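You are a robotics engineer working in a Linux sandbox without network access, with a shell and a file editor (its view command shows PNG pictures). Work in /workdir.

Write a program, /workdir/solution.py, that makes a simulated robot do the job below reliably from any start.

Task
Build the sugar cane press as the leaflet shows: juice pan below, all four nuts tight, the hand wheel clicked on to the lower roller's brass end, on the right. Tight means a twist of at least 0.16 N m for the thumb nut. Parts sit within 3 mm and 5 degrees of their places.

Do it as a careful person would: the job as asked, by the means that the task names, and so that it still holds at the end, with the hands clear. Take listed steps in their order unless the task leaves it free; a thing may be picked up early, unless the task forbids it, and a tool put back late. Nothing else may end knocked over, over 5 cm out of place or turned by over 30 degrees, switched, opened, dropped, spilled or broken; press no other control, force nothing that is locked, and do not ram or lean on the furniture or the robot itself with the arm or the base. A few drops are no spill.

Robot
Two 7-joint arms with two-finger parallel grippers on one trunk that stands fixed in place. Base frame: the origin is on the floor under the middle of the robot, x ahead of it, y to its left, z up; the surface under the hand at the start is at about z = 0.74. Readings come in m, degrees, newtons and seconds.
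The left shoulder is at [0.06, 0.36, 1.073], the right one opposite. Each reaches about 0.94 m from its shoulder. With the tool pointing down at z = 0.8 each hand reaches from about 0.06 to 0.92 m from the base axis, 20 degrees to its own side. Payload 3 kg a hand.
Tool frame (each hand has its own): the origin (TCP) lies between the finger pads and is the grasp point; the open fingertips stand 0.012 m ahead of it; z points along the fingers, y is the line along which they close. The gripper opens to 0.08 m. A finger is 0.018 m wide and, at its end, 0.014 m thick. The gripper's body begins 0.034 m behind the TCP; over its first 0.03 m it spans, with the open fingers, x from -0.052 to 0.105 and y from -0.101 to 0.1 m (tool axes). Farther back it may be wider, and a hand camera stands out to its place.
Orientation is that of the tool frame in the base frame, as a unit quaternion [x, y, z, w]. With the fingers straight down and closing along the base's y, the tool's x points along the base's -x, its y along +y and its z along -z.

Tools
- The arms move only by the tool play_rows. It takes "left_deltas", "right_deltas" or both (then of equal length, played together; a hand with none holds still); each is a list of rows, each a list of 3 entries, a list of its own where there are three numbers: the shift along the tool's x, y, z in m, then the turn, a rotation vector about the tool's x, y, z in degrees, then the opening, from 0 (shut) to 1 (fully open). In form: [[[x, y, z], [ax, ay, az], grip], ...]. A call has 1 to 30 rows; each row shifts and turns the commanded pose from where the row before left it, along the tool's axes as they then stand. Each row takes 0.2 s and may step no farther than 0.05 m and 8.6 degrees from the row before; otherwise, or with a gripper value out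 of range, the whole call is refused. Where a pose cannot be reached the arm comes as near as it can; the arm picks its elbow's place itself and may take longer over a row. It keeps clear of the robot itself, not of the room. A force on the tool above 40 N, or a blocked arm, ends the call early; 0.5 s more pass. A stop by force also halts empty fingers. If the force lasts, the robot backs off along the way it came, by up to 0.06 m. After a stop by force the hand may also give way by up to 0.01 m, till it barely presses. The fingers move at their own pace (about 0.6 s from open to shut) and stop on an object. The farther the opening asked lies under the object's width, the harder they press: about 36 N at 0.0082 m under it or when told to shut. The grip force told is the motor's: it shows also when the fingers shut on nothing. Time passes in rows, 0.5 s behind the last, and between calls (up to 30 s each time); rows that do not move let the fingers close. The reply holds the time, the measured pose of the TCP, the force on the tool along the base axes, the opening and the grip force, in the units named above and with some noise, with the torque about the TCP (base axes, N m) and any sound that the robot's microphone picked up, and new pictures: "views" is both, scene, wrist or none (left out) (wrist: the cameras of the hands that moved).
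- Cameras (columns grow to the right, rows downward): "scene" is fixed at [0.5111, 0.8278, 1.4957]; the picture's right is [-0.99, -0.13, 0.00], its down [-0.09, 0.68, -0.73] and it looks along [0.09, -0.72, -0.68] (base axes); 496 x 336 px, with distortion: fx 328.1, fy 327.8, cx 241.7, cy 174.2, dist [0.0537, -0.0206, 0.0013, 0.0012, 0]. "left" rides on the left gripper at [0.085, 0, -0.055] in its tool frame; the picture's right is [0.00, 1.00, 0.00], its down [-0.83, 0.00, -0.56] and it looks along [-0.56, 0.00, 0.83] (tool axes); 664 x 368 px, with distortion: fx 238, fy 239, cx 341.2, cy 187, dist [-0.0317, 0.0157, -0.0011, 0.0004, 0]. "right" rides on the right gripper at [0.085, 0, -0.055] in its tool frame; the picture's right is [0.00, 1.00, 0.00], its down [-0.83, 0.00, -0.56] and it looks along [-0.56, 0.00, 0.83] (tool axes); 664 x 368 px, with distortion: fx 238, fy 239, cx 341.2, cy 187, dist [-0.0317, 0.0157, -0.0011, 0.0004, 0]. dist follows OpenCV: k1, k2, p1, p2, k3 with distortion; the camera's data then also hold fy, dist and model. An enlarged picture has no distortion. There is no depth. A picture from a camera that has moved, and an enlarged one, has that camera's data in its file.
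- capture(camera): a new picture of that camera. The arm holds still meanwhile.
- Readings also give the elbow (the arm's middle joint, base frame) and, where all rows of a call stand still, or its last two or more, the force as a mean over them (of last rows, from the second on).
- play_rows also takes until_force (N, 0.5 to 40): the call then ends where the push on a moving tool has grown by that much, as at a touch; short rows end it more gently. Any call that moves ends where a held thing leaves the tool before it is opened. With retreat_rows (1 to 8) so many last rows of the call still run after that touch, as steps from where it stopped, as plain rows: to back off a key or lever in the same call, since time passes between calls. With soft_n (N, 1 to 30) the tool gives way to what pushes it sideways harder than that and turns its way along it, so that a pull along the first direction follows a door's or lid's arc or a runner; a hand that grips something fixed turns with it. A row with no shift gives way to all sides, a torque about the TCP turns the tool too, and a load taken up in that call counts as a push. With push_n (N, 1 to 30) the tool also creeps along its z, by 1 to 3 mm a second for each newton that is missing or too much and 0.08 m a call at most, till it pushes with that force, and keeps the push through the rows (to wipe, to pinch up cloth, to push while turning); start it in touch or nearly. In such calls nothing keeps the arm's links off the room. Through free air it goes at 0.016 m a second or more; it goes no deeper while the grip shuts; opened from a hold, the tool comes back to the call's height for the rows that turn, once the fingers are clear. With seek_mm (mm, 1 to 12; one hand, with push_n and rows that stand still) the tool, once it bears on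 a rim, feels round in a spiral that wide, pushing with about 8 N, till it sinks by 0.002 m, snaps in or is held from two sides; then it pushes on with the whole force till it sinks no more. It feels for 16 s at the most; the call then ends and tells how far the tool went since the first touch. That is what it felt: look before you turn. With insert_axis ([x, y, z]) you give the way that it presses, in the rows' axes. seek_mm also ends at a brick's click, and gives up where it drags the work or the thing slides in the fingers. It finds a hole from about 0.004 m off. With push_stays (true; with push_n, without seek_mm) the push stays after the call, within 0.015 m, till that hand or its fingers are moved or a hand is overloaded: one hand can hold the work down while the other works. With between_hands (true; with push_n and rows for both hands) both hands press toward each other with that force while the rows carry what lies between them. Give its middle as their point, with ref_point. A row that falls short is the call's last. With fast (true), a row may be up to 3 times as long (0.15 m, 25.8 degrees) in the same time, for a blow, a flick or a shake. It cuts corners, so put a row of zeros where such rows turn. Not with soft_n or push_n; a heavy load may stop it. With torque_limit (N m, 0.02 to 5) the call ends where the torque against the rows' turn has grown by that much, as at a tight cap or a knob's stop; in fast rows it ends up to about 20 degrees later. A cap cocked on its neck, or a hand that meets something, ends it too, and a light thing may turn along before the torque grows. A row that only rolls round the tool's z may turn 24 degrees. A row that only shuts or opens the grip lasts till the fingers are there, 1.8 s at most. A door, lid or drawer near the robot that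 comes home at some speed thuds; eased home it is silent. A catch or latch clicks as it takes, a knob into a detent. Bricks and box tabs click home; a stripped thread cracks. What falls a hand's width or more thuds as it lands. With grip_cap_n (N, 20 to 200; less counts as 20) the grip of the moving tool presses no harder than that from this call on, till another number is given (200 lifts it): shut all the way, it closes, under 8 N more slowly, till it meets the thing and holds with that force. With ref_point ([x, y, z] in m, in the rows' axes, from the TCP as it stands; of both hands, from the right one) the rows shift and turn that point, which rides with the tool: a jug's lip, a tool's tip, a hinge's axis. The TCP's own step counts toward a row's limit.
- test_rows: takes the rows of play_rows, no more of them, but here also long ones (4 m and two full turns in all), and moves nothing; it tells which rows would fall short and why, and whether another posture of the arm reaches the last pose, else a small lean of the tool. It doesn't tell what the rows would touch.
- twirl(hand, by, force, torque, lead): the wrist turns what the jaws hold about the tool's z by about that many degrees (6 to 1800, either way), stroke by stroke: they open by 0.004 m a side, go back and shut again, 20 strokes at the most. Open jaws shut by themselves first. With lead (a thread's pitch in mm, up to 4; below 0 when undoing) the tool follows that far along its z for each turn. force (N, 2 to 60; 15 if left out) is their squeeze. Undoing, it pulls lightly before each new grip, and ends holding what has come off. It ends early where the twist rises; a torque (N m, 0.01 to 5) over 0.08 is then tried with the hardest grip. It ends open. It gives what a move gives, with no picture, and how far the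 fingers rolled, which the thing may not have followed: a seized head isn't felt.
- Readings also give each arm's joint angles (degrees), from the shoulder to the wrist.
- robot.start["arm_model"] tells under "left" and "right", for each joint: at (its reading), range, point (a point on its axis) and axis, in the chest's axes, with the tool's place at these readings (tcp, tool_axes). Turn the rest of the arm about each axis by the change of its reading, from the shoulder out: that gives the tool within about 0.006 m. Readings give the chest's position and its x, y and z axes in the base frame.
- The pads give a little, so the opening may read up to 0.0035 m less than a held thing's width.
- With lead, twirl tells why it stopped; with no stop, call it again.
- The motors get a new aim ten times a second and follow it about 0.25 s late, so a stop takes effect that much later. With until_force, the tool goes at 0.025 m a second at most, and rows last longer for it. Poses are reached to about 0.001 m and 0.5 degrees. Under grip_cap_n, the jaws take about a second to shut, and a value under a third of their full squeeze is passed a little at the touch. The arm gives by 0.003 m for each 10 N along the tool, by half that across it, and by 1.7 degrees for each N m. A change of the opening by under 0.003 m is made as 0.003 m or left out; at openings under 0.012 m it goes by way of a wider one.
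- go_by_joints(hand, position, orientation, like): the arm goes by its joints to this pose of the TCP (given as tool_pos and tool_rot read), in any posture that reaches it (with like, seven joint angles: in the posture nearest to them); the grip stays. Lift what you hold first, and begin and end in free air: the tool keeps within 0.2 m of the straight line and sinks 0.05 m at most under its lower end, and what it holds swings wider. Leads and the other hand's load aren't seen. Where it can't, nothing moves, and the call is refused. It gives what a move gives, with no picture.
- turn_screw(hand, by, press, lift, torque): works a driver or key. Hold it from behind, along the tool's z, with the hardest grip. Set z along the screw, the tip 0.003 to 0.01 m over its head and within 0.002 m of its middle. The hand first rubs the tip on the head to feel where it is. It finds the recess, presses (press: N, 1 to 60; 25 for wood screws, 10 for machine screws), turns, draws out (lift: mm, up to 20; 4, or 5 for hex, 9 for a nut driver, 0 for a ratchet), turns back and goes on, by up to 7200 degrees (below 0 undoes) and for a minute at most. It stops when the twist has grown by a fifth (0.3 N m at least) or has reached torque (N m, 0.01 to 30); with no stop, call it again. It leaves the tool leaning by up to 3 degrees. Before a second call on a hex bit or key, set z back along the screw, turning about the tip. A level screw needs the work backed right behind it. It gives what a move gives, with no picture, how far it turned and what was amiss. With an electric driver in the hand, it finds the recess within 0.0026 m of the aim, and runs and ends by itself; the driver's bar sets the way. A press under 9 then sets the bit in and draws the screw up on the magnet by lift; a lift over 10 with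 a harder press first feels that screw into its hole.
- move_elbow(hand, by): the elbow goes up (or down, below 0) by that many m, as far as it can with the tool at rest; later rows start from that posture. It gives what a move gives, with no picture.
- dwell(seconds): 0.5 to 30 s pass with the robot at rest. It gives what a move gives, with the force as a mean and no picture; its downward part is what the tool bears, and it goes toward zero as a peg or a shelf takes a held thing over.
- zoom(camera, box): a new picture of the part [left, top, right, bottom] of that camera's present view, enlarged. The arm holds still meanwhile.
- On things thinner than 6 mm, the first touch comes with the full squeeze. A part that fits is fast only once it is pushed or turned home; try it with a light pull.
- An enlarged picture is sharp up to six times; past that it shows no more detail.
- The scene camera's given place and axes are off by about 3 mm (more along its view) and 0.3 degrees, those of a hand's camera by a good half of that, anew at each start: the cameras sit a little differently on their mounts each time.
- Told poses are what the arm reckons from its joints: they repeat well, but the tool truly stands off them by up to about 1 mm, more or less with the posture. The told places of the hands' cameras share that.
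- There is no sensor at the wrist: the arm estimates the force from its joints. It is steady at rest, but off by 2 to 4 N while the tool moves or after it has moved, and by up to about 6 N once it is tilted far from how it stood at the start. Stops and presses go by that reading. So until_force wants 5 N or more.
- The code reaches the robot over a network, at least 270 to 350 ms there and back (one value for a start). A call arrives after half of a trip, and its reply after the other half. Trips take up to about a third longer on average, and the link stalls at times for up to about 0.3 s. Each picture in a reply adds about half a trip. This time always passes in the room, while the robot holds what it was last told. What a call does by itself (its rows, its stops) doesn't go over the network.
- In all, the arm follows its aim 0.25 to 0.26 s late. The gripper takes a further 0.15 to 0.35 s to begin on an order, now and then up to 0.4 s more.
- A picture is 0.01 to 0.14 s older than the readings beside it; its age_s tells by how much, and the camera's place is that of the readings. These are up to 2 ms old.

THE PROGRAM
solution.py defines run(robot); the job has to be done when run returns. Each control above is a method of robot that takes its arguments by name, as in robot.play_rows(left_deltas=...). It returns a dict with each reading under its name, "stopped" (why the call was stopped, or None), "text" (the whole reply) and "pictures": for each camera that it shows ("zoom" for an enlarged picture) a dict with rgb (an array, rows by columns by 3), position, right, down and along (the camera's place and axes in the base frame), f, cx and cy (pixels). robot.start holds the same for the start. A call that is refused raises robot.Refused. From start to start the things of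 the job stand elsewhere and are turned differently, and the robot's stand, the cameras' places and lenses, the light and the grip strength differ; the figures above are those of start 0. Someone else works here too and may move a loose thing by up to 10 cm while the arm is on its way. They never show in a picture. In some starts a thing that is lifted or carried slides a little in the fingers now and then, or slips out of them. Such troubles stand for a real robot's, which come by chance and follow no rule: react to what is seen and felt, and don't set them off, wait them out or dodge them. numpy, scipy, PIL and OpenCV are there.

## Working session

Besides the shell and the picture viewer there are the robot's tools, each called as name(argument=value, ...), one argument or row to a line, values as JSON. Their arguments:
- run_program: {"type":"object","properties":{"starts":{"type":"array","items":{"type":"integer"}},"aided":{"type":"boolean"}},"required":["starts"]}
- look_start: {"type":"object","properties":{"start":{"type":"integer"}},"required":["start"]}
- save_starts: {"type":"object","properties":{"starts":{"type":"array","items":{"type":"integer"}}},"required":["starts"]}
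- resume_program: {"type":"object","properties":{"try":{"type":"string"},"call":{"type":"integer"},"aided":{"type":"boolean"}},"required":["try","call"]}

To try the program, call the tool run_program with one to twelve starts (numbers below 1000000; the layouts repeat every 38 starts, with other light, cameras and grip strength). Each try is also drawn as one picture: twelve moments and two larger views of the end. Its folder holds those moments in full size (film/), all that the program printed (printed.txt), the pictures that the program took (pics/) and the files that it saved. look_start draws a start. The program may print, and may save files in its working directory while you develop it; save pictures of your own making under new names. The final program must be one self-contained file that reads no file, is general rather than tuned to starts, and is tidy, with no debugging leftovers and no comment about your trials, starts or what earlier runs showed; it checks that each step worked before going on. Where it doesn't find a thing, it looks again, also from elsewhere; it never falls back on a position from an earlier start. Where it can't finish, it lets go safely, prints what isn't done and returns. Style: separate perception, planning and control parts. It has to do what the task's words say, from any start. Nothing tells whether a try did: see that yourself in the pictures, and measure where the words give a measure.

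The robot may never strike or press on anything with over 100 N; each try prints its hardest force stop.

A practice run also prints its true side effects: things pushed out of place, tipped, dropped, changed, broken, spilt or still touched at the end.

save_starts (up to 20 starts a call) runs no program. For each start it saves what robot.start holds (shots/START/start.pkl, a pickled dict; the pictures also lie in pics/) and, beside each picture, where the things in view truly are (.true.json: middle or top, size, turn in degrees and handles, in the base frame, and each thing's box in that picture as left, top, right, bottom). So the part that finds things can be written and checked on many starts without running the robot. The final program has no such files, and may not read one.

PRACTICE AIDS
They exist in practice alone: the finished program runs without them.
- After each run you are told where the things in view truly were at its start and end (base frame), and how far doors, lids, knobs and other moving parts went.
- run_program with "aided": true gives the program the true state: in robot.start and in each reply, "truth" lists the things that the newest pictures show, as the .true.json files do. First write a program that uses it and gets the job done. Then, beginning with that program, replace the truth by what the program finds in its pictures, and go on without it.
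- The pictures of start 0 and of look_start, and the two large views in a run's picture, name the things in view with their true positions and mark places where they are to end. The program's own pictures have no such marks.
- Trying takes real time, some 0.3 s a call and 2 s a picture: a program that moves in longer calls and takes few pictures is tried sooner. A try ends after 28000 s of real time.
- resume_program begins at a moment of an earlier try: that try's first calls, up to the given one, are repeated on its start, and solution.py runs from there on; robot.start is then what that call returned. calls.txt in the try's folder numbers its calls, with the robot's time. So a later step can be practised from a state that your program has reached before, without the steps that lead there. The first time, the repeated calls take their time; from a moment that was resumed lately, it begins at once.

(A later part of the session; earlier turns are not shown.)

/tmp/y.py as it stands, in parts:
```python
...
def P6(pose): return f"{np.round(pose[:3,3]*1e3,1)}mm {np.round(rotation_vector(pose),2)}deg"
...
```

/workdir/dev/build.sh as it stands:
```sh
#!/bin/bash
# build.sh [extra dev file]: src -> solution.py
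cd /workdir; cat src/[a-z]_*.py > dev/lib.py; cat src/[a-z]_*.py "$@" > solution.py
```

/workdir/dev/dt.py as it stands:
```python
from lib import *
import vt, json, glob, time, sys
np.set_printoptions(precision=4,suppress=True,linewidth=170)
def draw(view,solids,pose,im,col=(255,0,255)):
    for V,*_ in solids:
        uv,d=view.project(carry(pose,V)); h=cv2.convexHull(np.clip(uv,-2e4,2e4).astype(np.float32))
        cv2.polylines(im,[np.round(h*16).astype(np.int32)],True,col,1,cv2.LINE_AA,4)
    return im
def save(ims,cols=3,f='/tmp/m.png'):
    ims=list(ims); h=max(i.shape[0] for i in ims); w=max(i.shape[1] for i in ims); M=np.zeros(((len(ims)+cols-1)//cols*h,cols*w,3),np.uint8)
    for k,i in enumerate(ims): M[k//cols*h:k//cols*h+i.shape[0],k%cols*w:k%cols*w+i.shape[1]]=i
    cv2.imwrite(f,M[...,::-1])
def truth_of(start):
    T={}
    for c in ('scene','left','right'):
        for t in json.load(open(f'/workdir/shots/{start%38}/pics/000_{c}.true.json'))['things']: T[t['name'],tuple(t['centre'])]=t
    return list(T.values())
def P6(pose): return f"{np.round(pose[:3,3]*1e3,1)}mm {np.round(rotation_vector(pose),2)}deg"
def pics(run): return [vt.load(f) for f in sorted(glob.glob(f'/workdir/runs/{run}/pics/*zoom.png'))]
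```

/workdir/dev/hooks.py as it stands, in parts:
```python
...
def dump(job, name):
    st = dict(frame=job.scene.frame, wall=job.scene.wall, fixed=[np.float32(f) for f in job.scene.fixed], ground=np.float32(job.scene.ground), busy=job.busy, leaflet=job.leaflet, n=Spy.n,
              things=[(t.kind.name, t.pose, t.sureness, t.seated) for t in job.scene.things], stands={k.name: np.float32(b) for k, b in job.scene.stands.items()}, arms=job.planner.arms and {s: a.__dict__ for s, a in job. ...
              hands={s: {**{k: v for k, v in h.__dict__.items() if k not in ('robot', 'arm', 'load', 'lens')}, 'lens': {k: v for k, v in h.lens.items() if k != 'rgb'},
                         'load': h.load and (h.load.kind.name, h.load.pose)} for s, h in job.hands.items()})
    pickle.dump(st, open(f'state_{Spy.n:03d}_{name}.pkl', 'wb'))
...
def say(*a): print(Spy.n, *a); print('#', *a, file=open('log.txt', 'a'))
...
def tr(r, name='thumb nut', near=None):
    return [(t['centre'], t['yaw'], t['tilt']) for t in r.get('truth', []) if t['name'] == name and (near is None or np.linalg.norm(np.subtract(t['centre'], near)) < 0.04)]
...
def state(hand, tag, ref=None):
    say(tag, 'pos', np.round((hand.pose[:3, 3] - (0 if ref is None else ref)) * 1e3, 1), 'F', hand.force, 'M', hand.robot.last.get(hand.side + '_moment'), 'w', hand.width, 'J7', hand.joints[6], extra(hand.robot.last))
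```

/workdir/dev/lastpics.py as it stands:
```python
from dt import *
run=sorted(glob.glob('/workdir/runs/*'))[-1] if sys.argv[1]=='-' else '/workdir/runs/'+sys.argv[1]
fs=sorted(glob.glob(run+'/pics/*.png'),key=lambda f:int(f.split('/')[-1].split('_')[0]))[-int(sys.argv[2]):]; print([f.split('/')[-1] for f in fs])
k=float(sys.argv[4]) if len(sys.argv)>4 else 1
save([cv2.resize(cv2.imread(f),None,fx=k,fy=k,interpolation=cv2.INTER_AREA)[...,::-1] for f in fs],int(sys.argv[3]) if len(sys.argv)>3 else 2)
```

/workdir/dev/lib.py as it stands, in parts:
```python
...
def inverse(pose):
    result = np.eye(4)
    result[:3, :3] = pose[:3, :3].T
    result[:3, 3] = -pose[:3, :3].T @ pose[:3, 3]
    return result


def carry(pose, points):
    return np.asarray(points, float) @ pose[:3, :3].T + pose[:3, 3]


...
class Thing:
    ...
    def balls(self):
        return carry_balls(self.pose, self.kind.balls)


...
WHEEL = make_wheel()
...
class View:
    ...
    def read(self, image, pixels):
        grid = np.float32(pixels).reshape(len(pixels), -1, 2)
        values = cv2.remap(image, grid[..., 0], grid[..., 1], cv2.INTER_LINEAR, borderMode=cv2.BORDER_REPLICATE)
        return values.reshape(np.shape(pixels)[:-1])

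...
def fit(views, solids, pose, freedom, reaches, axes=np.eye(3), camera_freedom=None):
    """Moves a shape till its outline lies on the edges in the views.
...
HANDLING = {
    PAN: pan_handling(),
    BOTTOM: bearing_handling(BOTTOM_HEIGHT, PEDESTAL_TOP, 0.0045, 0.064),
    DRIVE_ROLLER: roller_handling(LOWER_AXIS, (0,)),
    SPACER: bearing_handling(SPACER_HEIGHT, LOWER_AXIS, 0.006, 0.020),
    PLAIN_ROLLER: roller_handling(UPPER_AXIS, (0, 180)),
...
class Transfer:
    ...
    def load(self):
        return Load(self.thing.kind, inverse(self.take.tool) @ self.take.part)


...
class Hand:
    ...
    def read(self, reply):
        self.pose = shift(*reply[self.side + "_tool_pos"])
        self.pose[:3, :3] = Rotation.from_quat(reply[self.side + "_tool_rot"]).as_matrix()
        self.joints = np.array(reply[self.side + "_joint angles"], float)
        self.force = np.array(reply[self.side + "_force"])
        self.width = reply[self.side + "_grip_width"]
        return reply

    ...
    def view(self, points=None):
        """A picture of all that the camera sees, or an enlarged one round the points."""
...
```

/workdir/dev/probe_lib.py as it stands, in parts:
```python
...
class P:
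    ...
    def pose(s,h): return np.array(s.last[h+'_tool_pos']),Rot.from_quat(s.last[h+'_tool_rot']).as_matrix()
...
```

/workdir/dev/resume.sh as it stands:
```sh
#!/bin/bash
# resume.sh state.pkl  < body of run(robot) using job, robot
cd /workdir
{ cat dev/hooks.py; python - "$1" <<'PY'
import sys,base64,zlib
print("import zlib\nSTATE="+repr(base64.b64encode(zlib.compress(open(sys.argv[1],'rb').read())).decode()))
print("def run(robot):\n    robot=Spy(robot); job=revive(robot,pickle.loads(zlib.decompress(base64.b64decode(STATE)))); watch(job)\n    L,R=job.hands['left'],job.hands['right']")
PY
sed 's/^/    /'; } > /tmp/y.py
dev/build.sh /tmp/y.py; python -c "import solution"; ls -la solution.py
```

View /tmp/m.png

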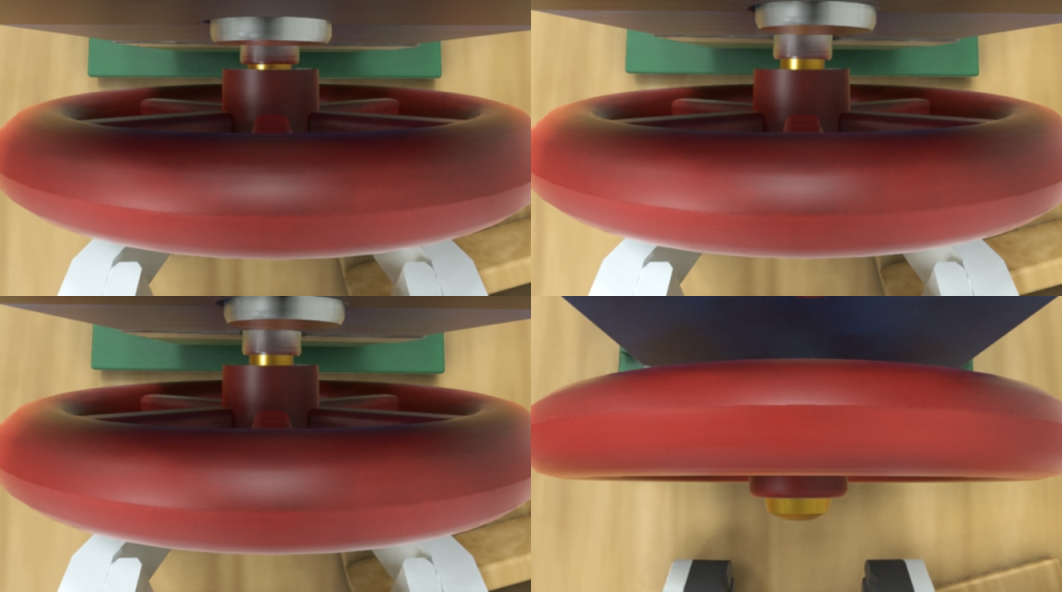

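```bash
cd /workdir; sed -i "s/^def extra(r): .*/def extra(r): return {a: str(b)[:75] for a, b in r.items() if not a.startswith(('left_', 'right_', 'chest', 'stopped in')) and 'joints allow' not in a and a not in ('text', 'pictures', 'truth') and b is not None}/" dev/hooks.py
dev/resume.sh runs/023_start0/state_218_touch.pkl <<'E'
hand=R; part=hand.frame@HANDLING[WHEEL].seats[0]; tool=part@inverse(hand.load.pose)
W=lambda: say(tr(hand.robot.last,'hand wheel'),tr(hand.robot.last,'drive roller'))
def look(pose,tag):
    v=hand.view(carry(pose,WHEEL.balls[:,:3])); W()
def row(d): return [(hand.pose[:3,:3].T@d).tolist(),[0,0,0],0]
for i in range(8):
    r=hand.read(robot.play_rows(right_deltas=[row(Y*0.0005)]*3)); state(hand,'push',tool[:3,3])
    if 'heard' in r or r['stopped'] or hand.force[1]<-34: break
print(r['text'][-400:])
look(hand.pose@hand.load.pose,'pushed'); hand.aim=hand.pose; dump(job,'pushed')
E
```

```text
-rw-r--r-- 1 agent agent 130347 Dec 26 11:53 solution.py
```

resume_program(
  try="023_start0",
  call=218,
  aided=true,
)

```text
start 0: the program ran to its end; ended at 546 s after 9 calls; force stops 0; side effects: cp wheel is still touched; picture: runs/025_start0/film.png
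truly, at the start (base frame, m): juice pan middle [0.738, -0.286, 0.755], turned 87.0 degrees; bottom bearing middle [0.53, 0.339, 0.751], turned 8.0 degrees; bottom bearing middle [0.607, 0.463, 0.751], turned 43.0 degrees; spacer bearing middle [0.548, 0.247, 0.765], turned 96.0 degrees; spacer bearing middle [0.611, 0.352, 0.765], turned 100.0 degrees; clamp bearing middle [0.539, 0.15, 0.756], turned 153.0 degrees; clamp bearing middle [0.558, -0.095, 0.756], turned 110.0 degrees; drive roller middle [0.734, 0.241, 0.77], turned 157.0 degrees; plain roller middle [0.812, 0.221, 0.77], turned 157.0 degrees; thumb nut middle [0.514, -0.03, 0.748], turned 162.0 degrees; thumb nut middle [0.663, -0.112, 0.748], turned -61.0 degrees; thumb nut middle [0.559, -0.201, 0.748], turned 154.0 degrees; thumb nut middle [0.664, -0.178, 0.748], turned -177.0 degrees; hand wheel middle [0.799, -0.146, 0.805], turned 105.0 degrees; roller rest middle [0.774, 0.238, 0.748], turned -113.0 degrees; wheel holder middle [0.798, -0.142, 0.757], turned -75.0 degrees
truly, at the end (base frame, m): juice pan middle [0.707, 0.04, 0.767], turned 90.0 degrees; bottom bearing middle [0.708, 0.103, 0.821], turned 90.0 degrees; bottom bearing middle [0.708, -0.022, 0.821], turned 90.0 degrees; spacer bearing middle [0.708, 0.103, 0.857], turned 90.0 degrees; spacer bearing middle [0.707, -0.022, 0.857], turned 90.0 degrees; clamp bearing middle [0.708, 0.103, 0.898], turned 90.0 degrees; clamp bearing middle [0.707, -0.022, 0.898], turned 90.0 degrees; drive roller middle [0.708, 0.031, 0.832], turned -180.0 degrees; plain roller middle [0.708, 0.041, 0.882], turned 180.0 degrees; thumb nut middle [0.514, -0.03, 0.748], turned 162.0 degrees; thumb nut middle [0.663, -0.112, 0.748], turned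 -61.0 degrees; thumb nut middle [0.559, -0.201, 0.748], turned 154.0 degrees; thumb nut middle [0.737, -0.022, 0.923], turned 25.0 degrees; hand wheel middle [0.708, -0.053, 0.831], turned 9.0 degrees; wheel holder middle [0.798, -0.142, 0.757], turned -75.0 degrees; leaflet middle [1.02, 0.039, 0.873], turned -93.0 degrees
219 push pos [0.1 1.8 0.9] F [  1.7 -10.2  -1.6] M [0.47, 0.09, 0.13] w 0.0253 J7 68.7 {'clock': '535.4'}
220 push pos [0.3 1.8 0.9] F [  1.1 -11.8  -1.6] M [0.46, 0.08, 0.15] w 0.0253 J7 68.7 {'clock': '536.8'}
221 push pos [0.5 1.9 0.9] F [  0.1 -15.3  -1.3] M [0.46, 0.1, 0.2] w 0.0253 J7 68.8 {'clock': '538.2'}
222 push pos [0.7 1.9 0.9] F [ -0.2 -17.   -1.3] M [0.46, 0.1, 0.21] w 0.0253 J7 68.9 {'clock': '539.8'}
223 push pos [0.9 2.  1. ] F [ -1.4 -20.4  -0.9] M [0.46, 0.11, 0.2] w 0.0253 J7 69.0 {'clock': '541.2'}
224 push pos [1. 2. 1.] F [ -2.  -22.   -0.8] M [0.43, 0.1, 0.19] w 0.0253 J7 69.1 {'clock': '542.6'}
225 push pos [1.  2.2 1.1] F [ -2.5 -23.7  -0.7] M [0.44, 0.1, 0.2] w 0.0253 J7 69.2 {'clock': '544.1'}
226 push pos [0.8 3.  1.4] F [ -4.  -25.9   0.4] M [0.23, 0.03, 0.18] w 0.0253 J7 69.4 {'clock': '545.5', 'heard': 'snap'}
ce: [-4.0, -25.9, 0.4]
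right_moment: [0.23, 0.03, 0.18]
right_grip_width: 0.0253
right_grip_force: 36.1
right_joint angles: [9.1, 44.3, 11.6, 94.4, 47.9, 40.0, 69.4]
right_elbow: [0.3321, -0.2991, 1.243]
right joints allow a turn about the tool's z of: [50.0, -330.0]
chest position: [-0.0001, -0.0006, 1.0731]
chest axes: [[1.0, 0.0, 0.0002], [0.0, 1.0, 0.0006], [-0.0002, -0.0006, 1.0]]
heard: snap
227 [([0.708, -0.053, 0.831], 9.0, 90)] [([0.708, 0.031, 0.832], -180.0, 90)]
```

```bash
cd /workdir; python dev/lastpics.py - 2 2 1; cut -c1-330 runs/025_start0/printed.txt | head -8
```

```text
['264_zoom.png', '273_zoom.png']
219 push pos [0.1 1.8 0.9] F [  1.7 -10.2  -1.6] M [0.47, 0.09, 0.13] w 0.0253 J7 68.7 {'clock': '535.4'}
220 push pos [0.3 1.8 0.9] F [  1.1 -11.8  -1.6] M [0.46, 0.08, 0.15] w 0.0253 J7 68.7 {'clock': '536.8'}
221 push pos [0.5 1.9 0.9] F [  0.1 -15.3  -1.3] M [0.46, 0.1, 0.2] w 0.0253 J7 68.8 {'clock': '538.2'}
222 push pos [0.7 1.9 0.9] F [ -0.2 -17.   -1.3] M [0.46, 0.1, 0.21] w 0.0253 J7 68.9 {'clock': '539.8'}
223 push pos [0.9 2.  1. ] F [ -1.4 -20.4  -0.9] M [0.46, 0.11, 0.2] w 0.0253 J7 69.0 {'clock': '541.2'}
224 push pos [1. 2. 1.] F [ -2.  -22.   -0.8] M [0.43, 0.1, 0.19] w 0.0253 J7 69.1 {'clock': '542.6'}
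225 push pos [1.  2.2 1.1] F [ -2.5 -23.7  -0.7] M [0.44, 0.1, 0.2] w 0.0253 J7 69.2 {'clock': '544.1'}
226 push pos [0.8 3.  1.4] F [ -4.  -25.9   0.4] M [0.23, 0.03, 0.18] w 0.0253 J7 69.4 {'clock': '545.5', 'heard': 'snap'}
```

View /tmp/m.png

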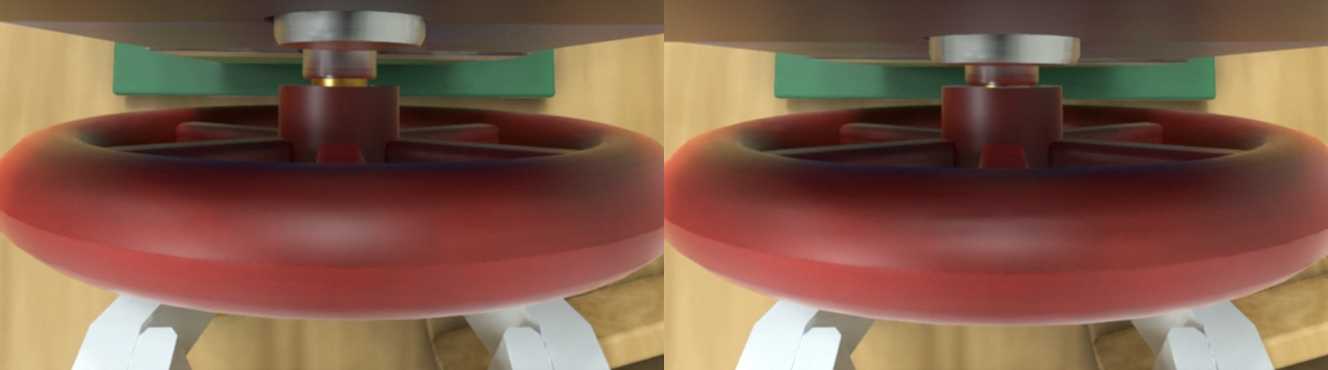

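```bash
cd /workdir
dev/resume.sh runs/025_start0/state_227_pushed.pkl <<'E'
hand=R; part=hand.frame@HANDLING[WHEEL].seats[0]; tool=part@inverse(hand.load.pose)
W=lambda: say(tr(hand.robot.last,'hand wheel'),tr(hand.robot.last,'drive roller'))
def look(pose,tag):
    v=hand.view(carry(pose,WHEEL.balls[:,:3])); r=fit([v],WHEEL.solids,pose,(0.005,0.005,0.003,3,3,3),(0.006,0.003,0.0015,0.001),axes=pose[:3,:3]); say(tag,P6(r.pose),round(r.agreement['red'],2)); W(); return r.pose
def row(d): return [(hand.pose[:3,:3].T@d).tolist(),[0,0,0],0]
r=hand.read(robot.play_rows(right_deltas=[row(-Y*0.002)]*6)); state(hand,'relax',tool[:3,3])
for i in range(10):
    r=hand.read(robot.play_rows(right_deltas=[row(-Y*0.0005)]*3)); state(hand,'pull',tool[:3,3])
    if 'heard' in r or r['stopped'] or hand.force[1]>9: break
look(hand.pose@hand.load.pose,'pulled')
for i in range(12):
    r=hand.read(robot.play_rows(right_deltas=[row(Y*0.0005)]*3)); state(hand,'back',tool[:3,3])
    if (hand.pose-tool)[1,3]>-0.001: break
look(hand.pose@hand.load.pose,'centred')
E
```

```text
-rw-r--r-- 1 agent agent 130604 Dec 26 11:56 solution.py
```

resume_program(
  try="025_start0",
  call=227,
  aided=true,
)

```text
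start 0: the program ran to its end; ended at 576 s after 22 calls; force stops 0; side effects: cp wheel is still touched; picture: runs/026_start0/film.png
truly, at the start (base frame, m): juice pan middle [0.738, -0.286, 0.755], turned 87.0 degrees; bottom bearing middle [0.53, 0.339, 0.751], turned 8.0 degrees; bottom bearing middle [0.607, 0.463, 0.751], turned 43.0 degrees; spacer bearing middle [0.548, 0.247, 0.765], turned 96.0 degrees; spacer bearing middle [0.611, 0.352, 0.765], turned 100.0 degrees; clamp bearing middle [0.539, 0.15, 0.756], turned 153.0 degrees; clamp bearing middle [0.558, -0.095, 0.756], turned 110.0 degrees; drive roller middle [0.734, 0.241, 0.77], turned 157.0 degrees; plain roller middle [0.812, 0.221, 0.77], turned 157.0 degrees; thumb nut middle [0.514, -0.03, 0.748], turned 162.0 degrees; thumb nut middle [0.663, -0.112, 0.748], turned -61.0 degrees; thumb nut middle [0.559, -0.201, 0.748], turned 154.0 degrees; thumb nut middle [0.664, -0.178, 0.748], turned -177.0 degrees; hand wheel middle [0.799, -0.146, 0.805], turned 105.0 degrees; roller rest middle [0.774, 0.238, 0.748], turned -113.0 degrees; wheel holder middle [0.798, -0.142, 0.757], turned -75.0 degrees
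truly, at the end (base frame, m): juice pan middle [0.707, 0.04, 0.767], turned 90.0 degrees; bottom bearing middle [0.707, 0.103, 0.821], turned 90.0 degrees; bottom bearing middle [0.707, -0.023, 0.821], turned 90.0 degrees; spacer bearing middle [0.707, 0.103, 0.857], turned 90.0 degrees; spacer bearing middle [0.707, -0.023, 0.857], turned 90.0 degrees; clamp bearing middle [0.707, 0.102, 0.898], turned 90.0 degrees; clamp bearing middle [0.707, -0.023, 0.898], turned 90.0 degrees; drive roller middle [0.707, 0.028, 0.831], turned 180.0 degrees; plain roller middle [0.708, 0.041, 0.882], turned 180.0 degrees; thumb nut middle [0.514, -0.03, 0.748], turned 162.0 degrees; thumb nut middle [0.663, -0.112, 0.748], turned -61.0 degrees; thumb nut middle [0.559, -0.201, 0.748], turned 154.0 degrees; thumb nut middle [0.737, -0.022, 0.923], turned 25.0 degrees; hand wheel middle [0.707, -0.056, 0.831], turned 10.0 degrees; wheel holder middle [0.798, -0.142, 0.757], turned -75.0 degrees; leaflet middle [1.02, 0.039, 0.873], turned -93.0 degrees
228 relax pos [0.5 2.8 1.3] F [ 4.  -4.6 -0.4] M [0.29, 0.02, -0.14] w 0.0253 J7 68.8 {'clock': '548.0'}
229 pull pos [0.2 2.9 1.3] F [ 4.5 -2.8 -0.1] M [0.3, -0.02, -0.14] w 0.0253 J7 68.7 {'clock': '549.5'}
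230 pull pos [-0.3  2.4  1.2] F [4.8 0.5 0.3] M [0.39, 0.08, -0.26] w 0.0253 J7 68.5 {'clock': '550.9'}
231 pull pos [-0.4  1.9  1.2] F [3.7 1.5 0.8] M [0.4, 0.09, -0.23] w 0.0253 J7 68.4 {'clock': '552.3'}
232 pull pos [-0.6  0.5  1.4] F [3.1 1.2 0.8] M [0.35, 0.22, -0.15] w 0.0253 J7 68.3 {'clock': '553.7'}
233 pull pos [-0.7 -0.4  1.6] F [3.4 1.9 0.7] M [0.34, 0.22, -0.13] w 0.0253 J7 68.2 {'clock': '555.1'}
234 pull pos [-0.6 -3.4  1.3] F [3.5 1.5 0.6] M [0.37, 0.18, -0.15] w 0.0253 J7 67.9 {'clock': '556.5'}
235 pull pos [-0.5 -3.9  1.3] F [3.5 2.6 0.6] M [0.36, 0.19, -0.15] w 0.0253 J7 67.9 {'clock': '557.9'}
236 pull pos [-0.5 -4.   1.4] F [3.9 4.6 0.6] M [0.34, 0.18, -0.15] w 0.0253 J7 67.8 {'clock': '559.3'}
237 pull pos [-0.8 -4.6  1.4] F [ 6.8  6.8 -0.2] M [0.38, 0.21, -0.15] w 0.0253 J7 67.6 {'clock': '560.7'}
238 pull pos [-0.8 -4.7  1.4] F [5.1 8.3 0.2] M [0.38, 0.2, -0.13] w 0.0253 J7 67.6 {'clock': '562.1'}
239 pulled [707.  -60.  831.3]mm [-0.45 -0.1  -0.21]deg 0.67
239 [([0.707, -0.061, 0.831], 7.0, 90)] [([0.707, 0.023, 0.832], 180.0, 90)]
240 back pos [-0.8 -4.7  1.4] F [4.7 6.7 0.3] M [0.39, 0.19, -0.11] w 0.0253 J7 67.6 {'clock': '564.2'}
241 back pos [-0.8 -4.7  1.4] F [4.  3.4 0.4] M [0.43, 0.21, -0.07] w 0.0253 J7 67.6 {'clock': '565.6'}
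242 back pos [-0.8 -4.7  1.4] F [3.5 2.  0.6] M [0.42, 0.2, -0.04] w 0.0253 J7 67.7 {'clock': '567.0'}
243 back pos [-0.8 -4.6  1.4] F [ 2.8 -1.1  1. ] M [0.42, 0.21, 0.02] w 0.0253 J7 67.7 {'clock': '568.4'}
244 back pos [-0.8 -4.6  1.4] F [ 2.5 -2.6  0.9] M [0.42, 0.21, 0.05] w 0.0253 J7 67.8 {'clock': '569.9'}
245 back pos [-0.7 -4.2  1.4] F [ 2.4 -4.   0.9] M [0.41, 0.22, 0.09] w 0.0253 J7 67.9 {'clock': '571.3'}
246 back pos [-0.7 -2.7  1.2] F [ 2.6 -4.3  1. ] M [0.43, 0.2, 0.19] w 0.0253 J7 68.0 {'clock': '572.8'}
247 back pos [-0.6 -1.3  1.3] F [ 2.6 -4.3  0.9] M [0.37, 0.3, 0.17] w 0.0253 J7 68.2 {'clock': '574.2'}
248 back pos [-0.8  0.1  1.5] F [ 2.8 -4.3  0.7] M [0.32, 0.27, 0.03] w 0.0253 J7 68.3 {'clock': '575.7'}
249 centred [707.4 -54.9 831.4]mm [-0.58  0.26 -0.17]deg 0.64
249 [([0.707, -0.056, 0.831], 10.0, 90)] [([0.707, 0.028, 0.831], 180.0, 90)]
```

```bash
cd /workdir; python dev/lastpics.py - 2 2 1; cut -c1-330 runs/026_start0/printed.txt | head -8
```

```text
['287_zoom.png', '297_zoom.png']
228 relax pos [0.5 2.8 1.3] F [ 4.  -4.6 -0.4] M [0.29, 0.02, -0.14] w 0.0253 J7 68.8 {'clock': '548.0'}
229 pull pos [0.2 2.9 1.3] F [ 4.5 -2.8 -0.1] M [0.3, -0.02, -0.14] w 0.0253 J7 68.7 {'clock': '549.5'}
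230 pull pos [-0.3  2.4  1.2] F [4.8 0.5 0.3] M [0.39, 0.08, -0.26] w 0.0253 J7 68.5 {'clock': '550.9'}
231 pull pos [-0.4  1.9  1.2] F [3.7 1.5 0.8] M [0.4, 0.09, -0.23] w 0.0253 J7 68.4 {'clock': '552.3'}
232 pull pos [-0.6  0.5  1.4] F [3.1 1.2 0.8] M [0.35, 0.22, -0.15] w 0.0253 J7 68.3 {'clock': '553.7'}
233 pull pos [-0.7 -0.4  1.6] F [3.4 1.9 0.7] M [0.34, 0.22, -0.13] w 0.0253 J7 68.2 {'clock': '555.1'}
234 pull pos [-0.6 -3.4  1.3] F [3.5 1.5 0.6] M [0.37, 0.18, -0.15] w 0.0253 J7 67.9 {'clock': '556.5'}
235 pull pos [-0.5 -3.9  1.3] F [3.5 2.6 0.6] M [0.36, 0.19, -0.15] w 0.0253 J7 67.9 {'clock': '557.9'}
```

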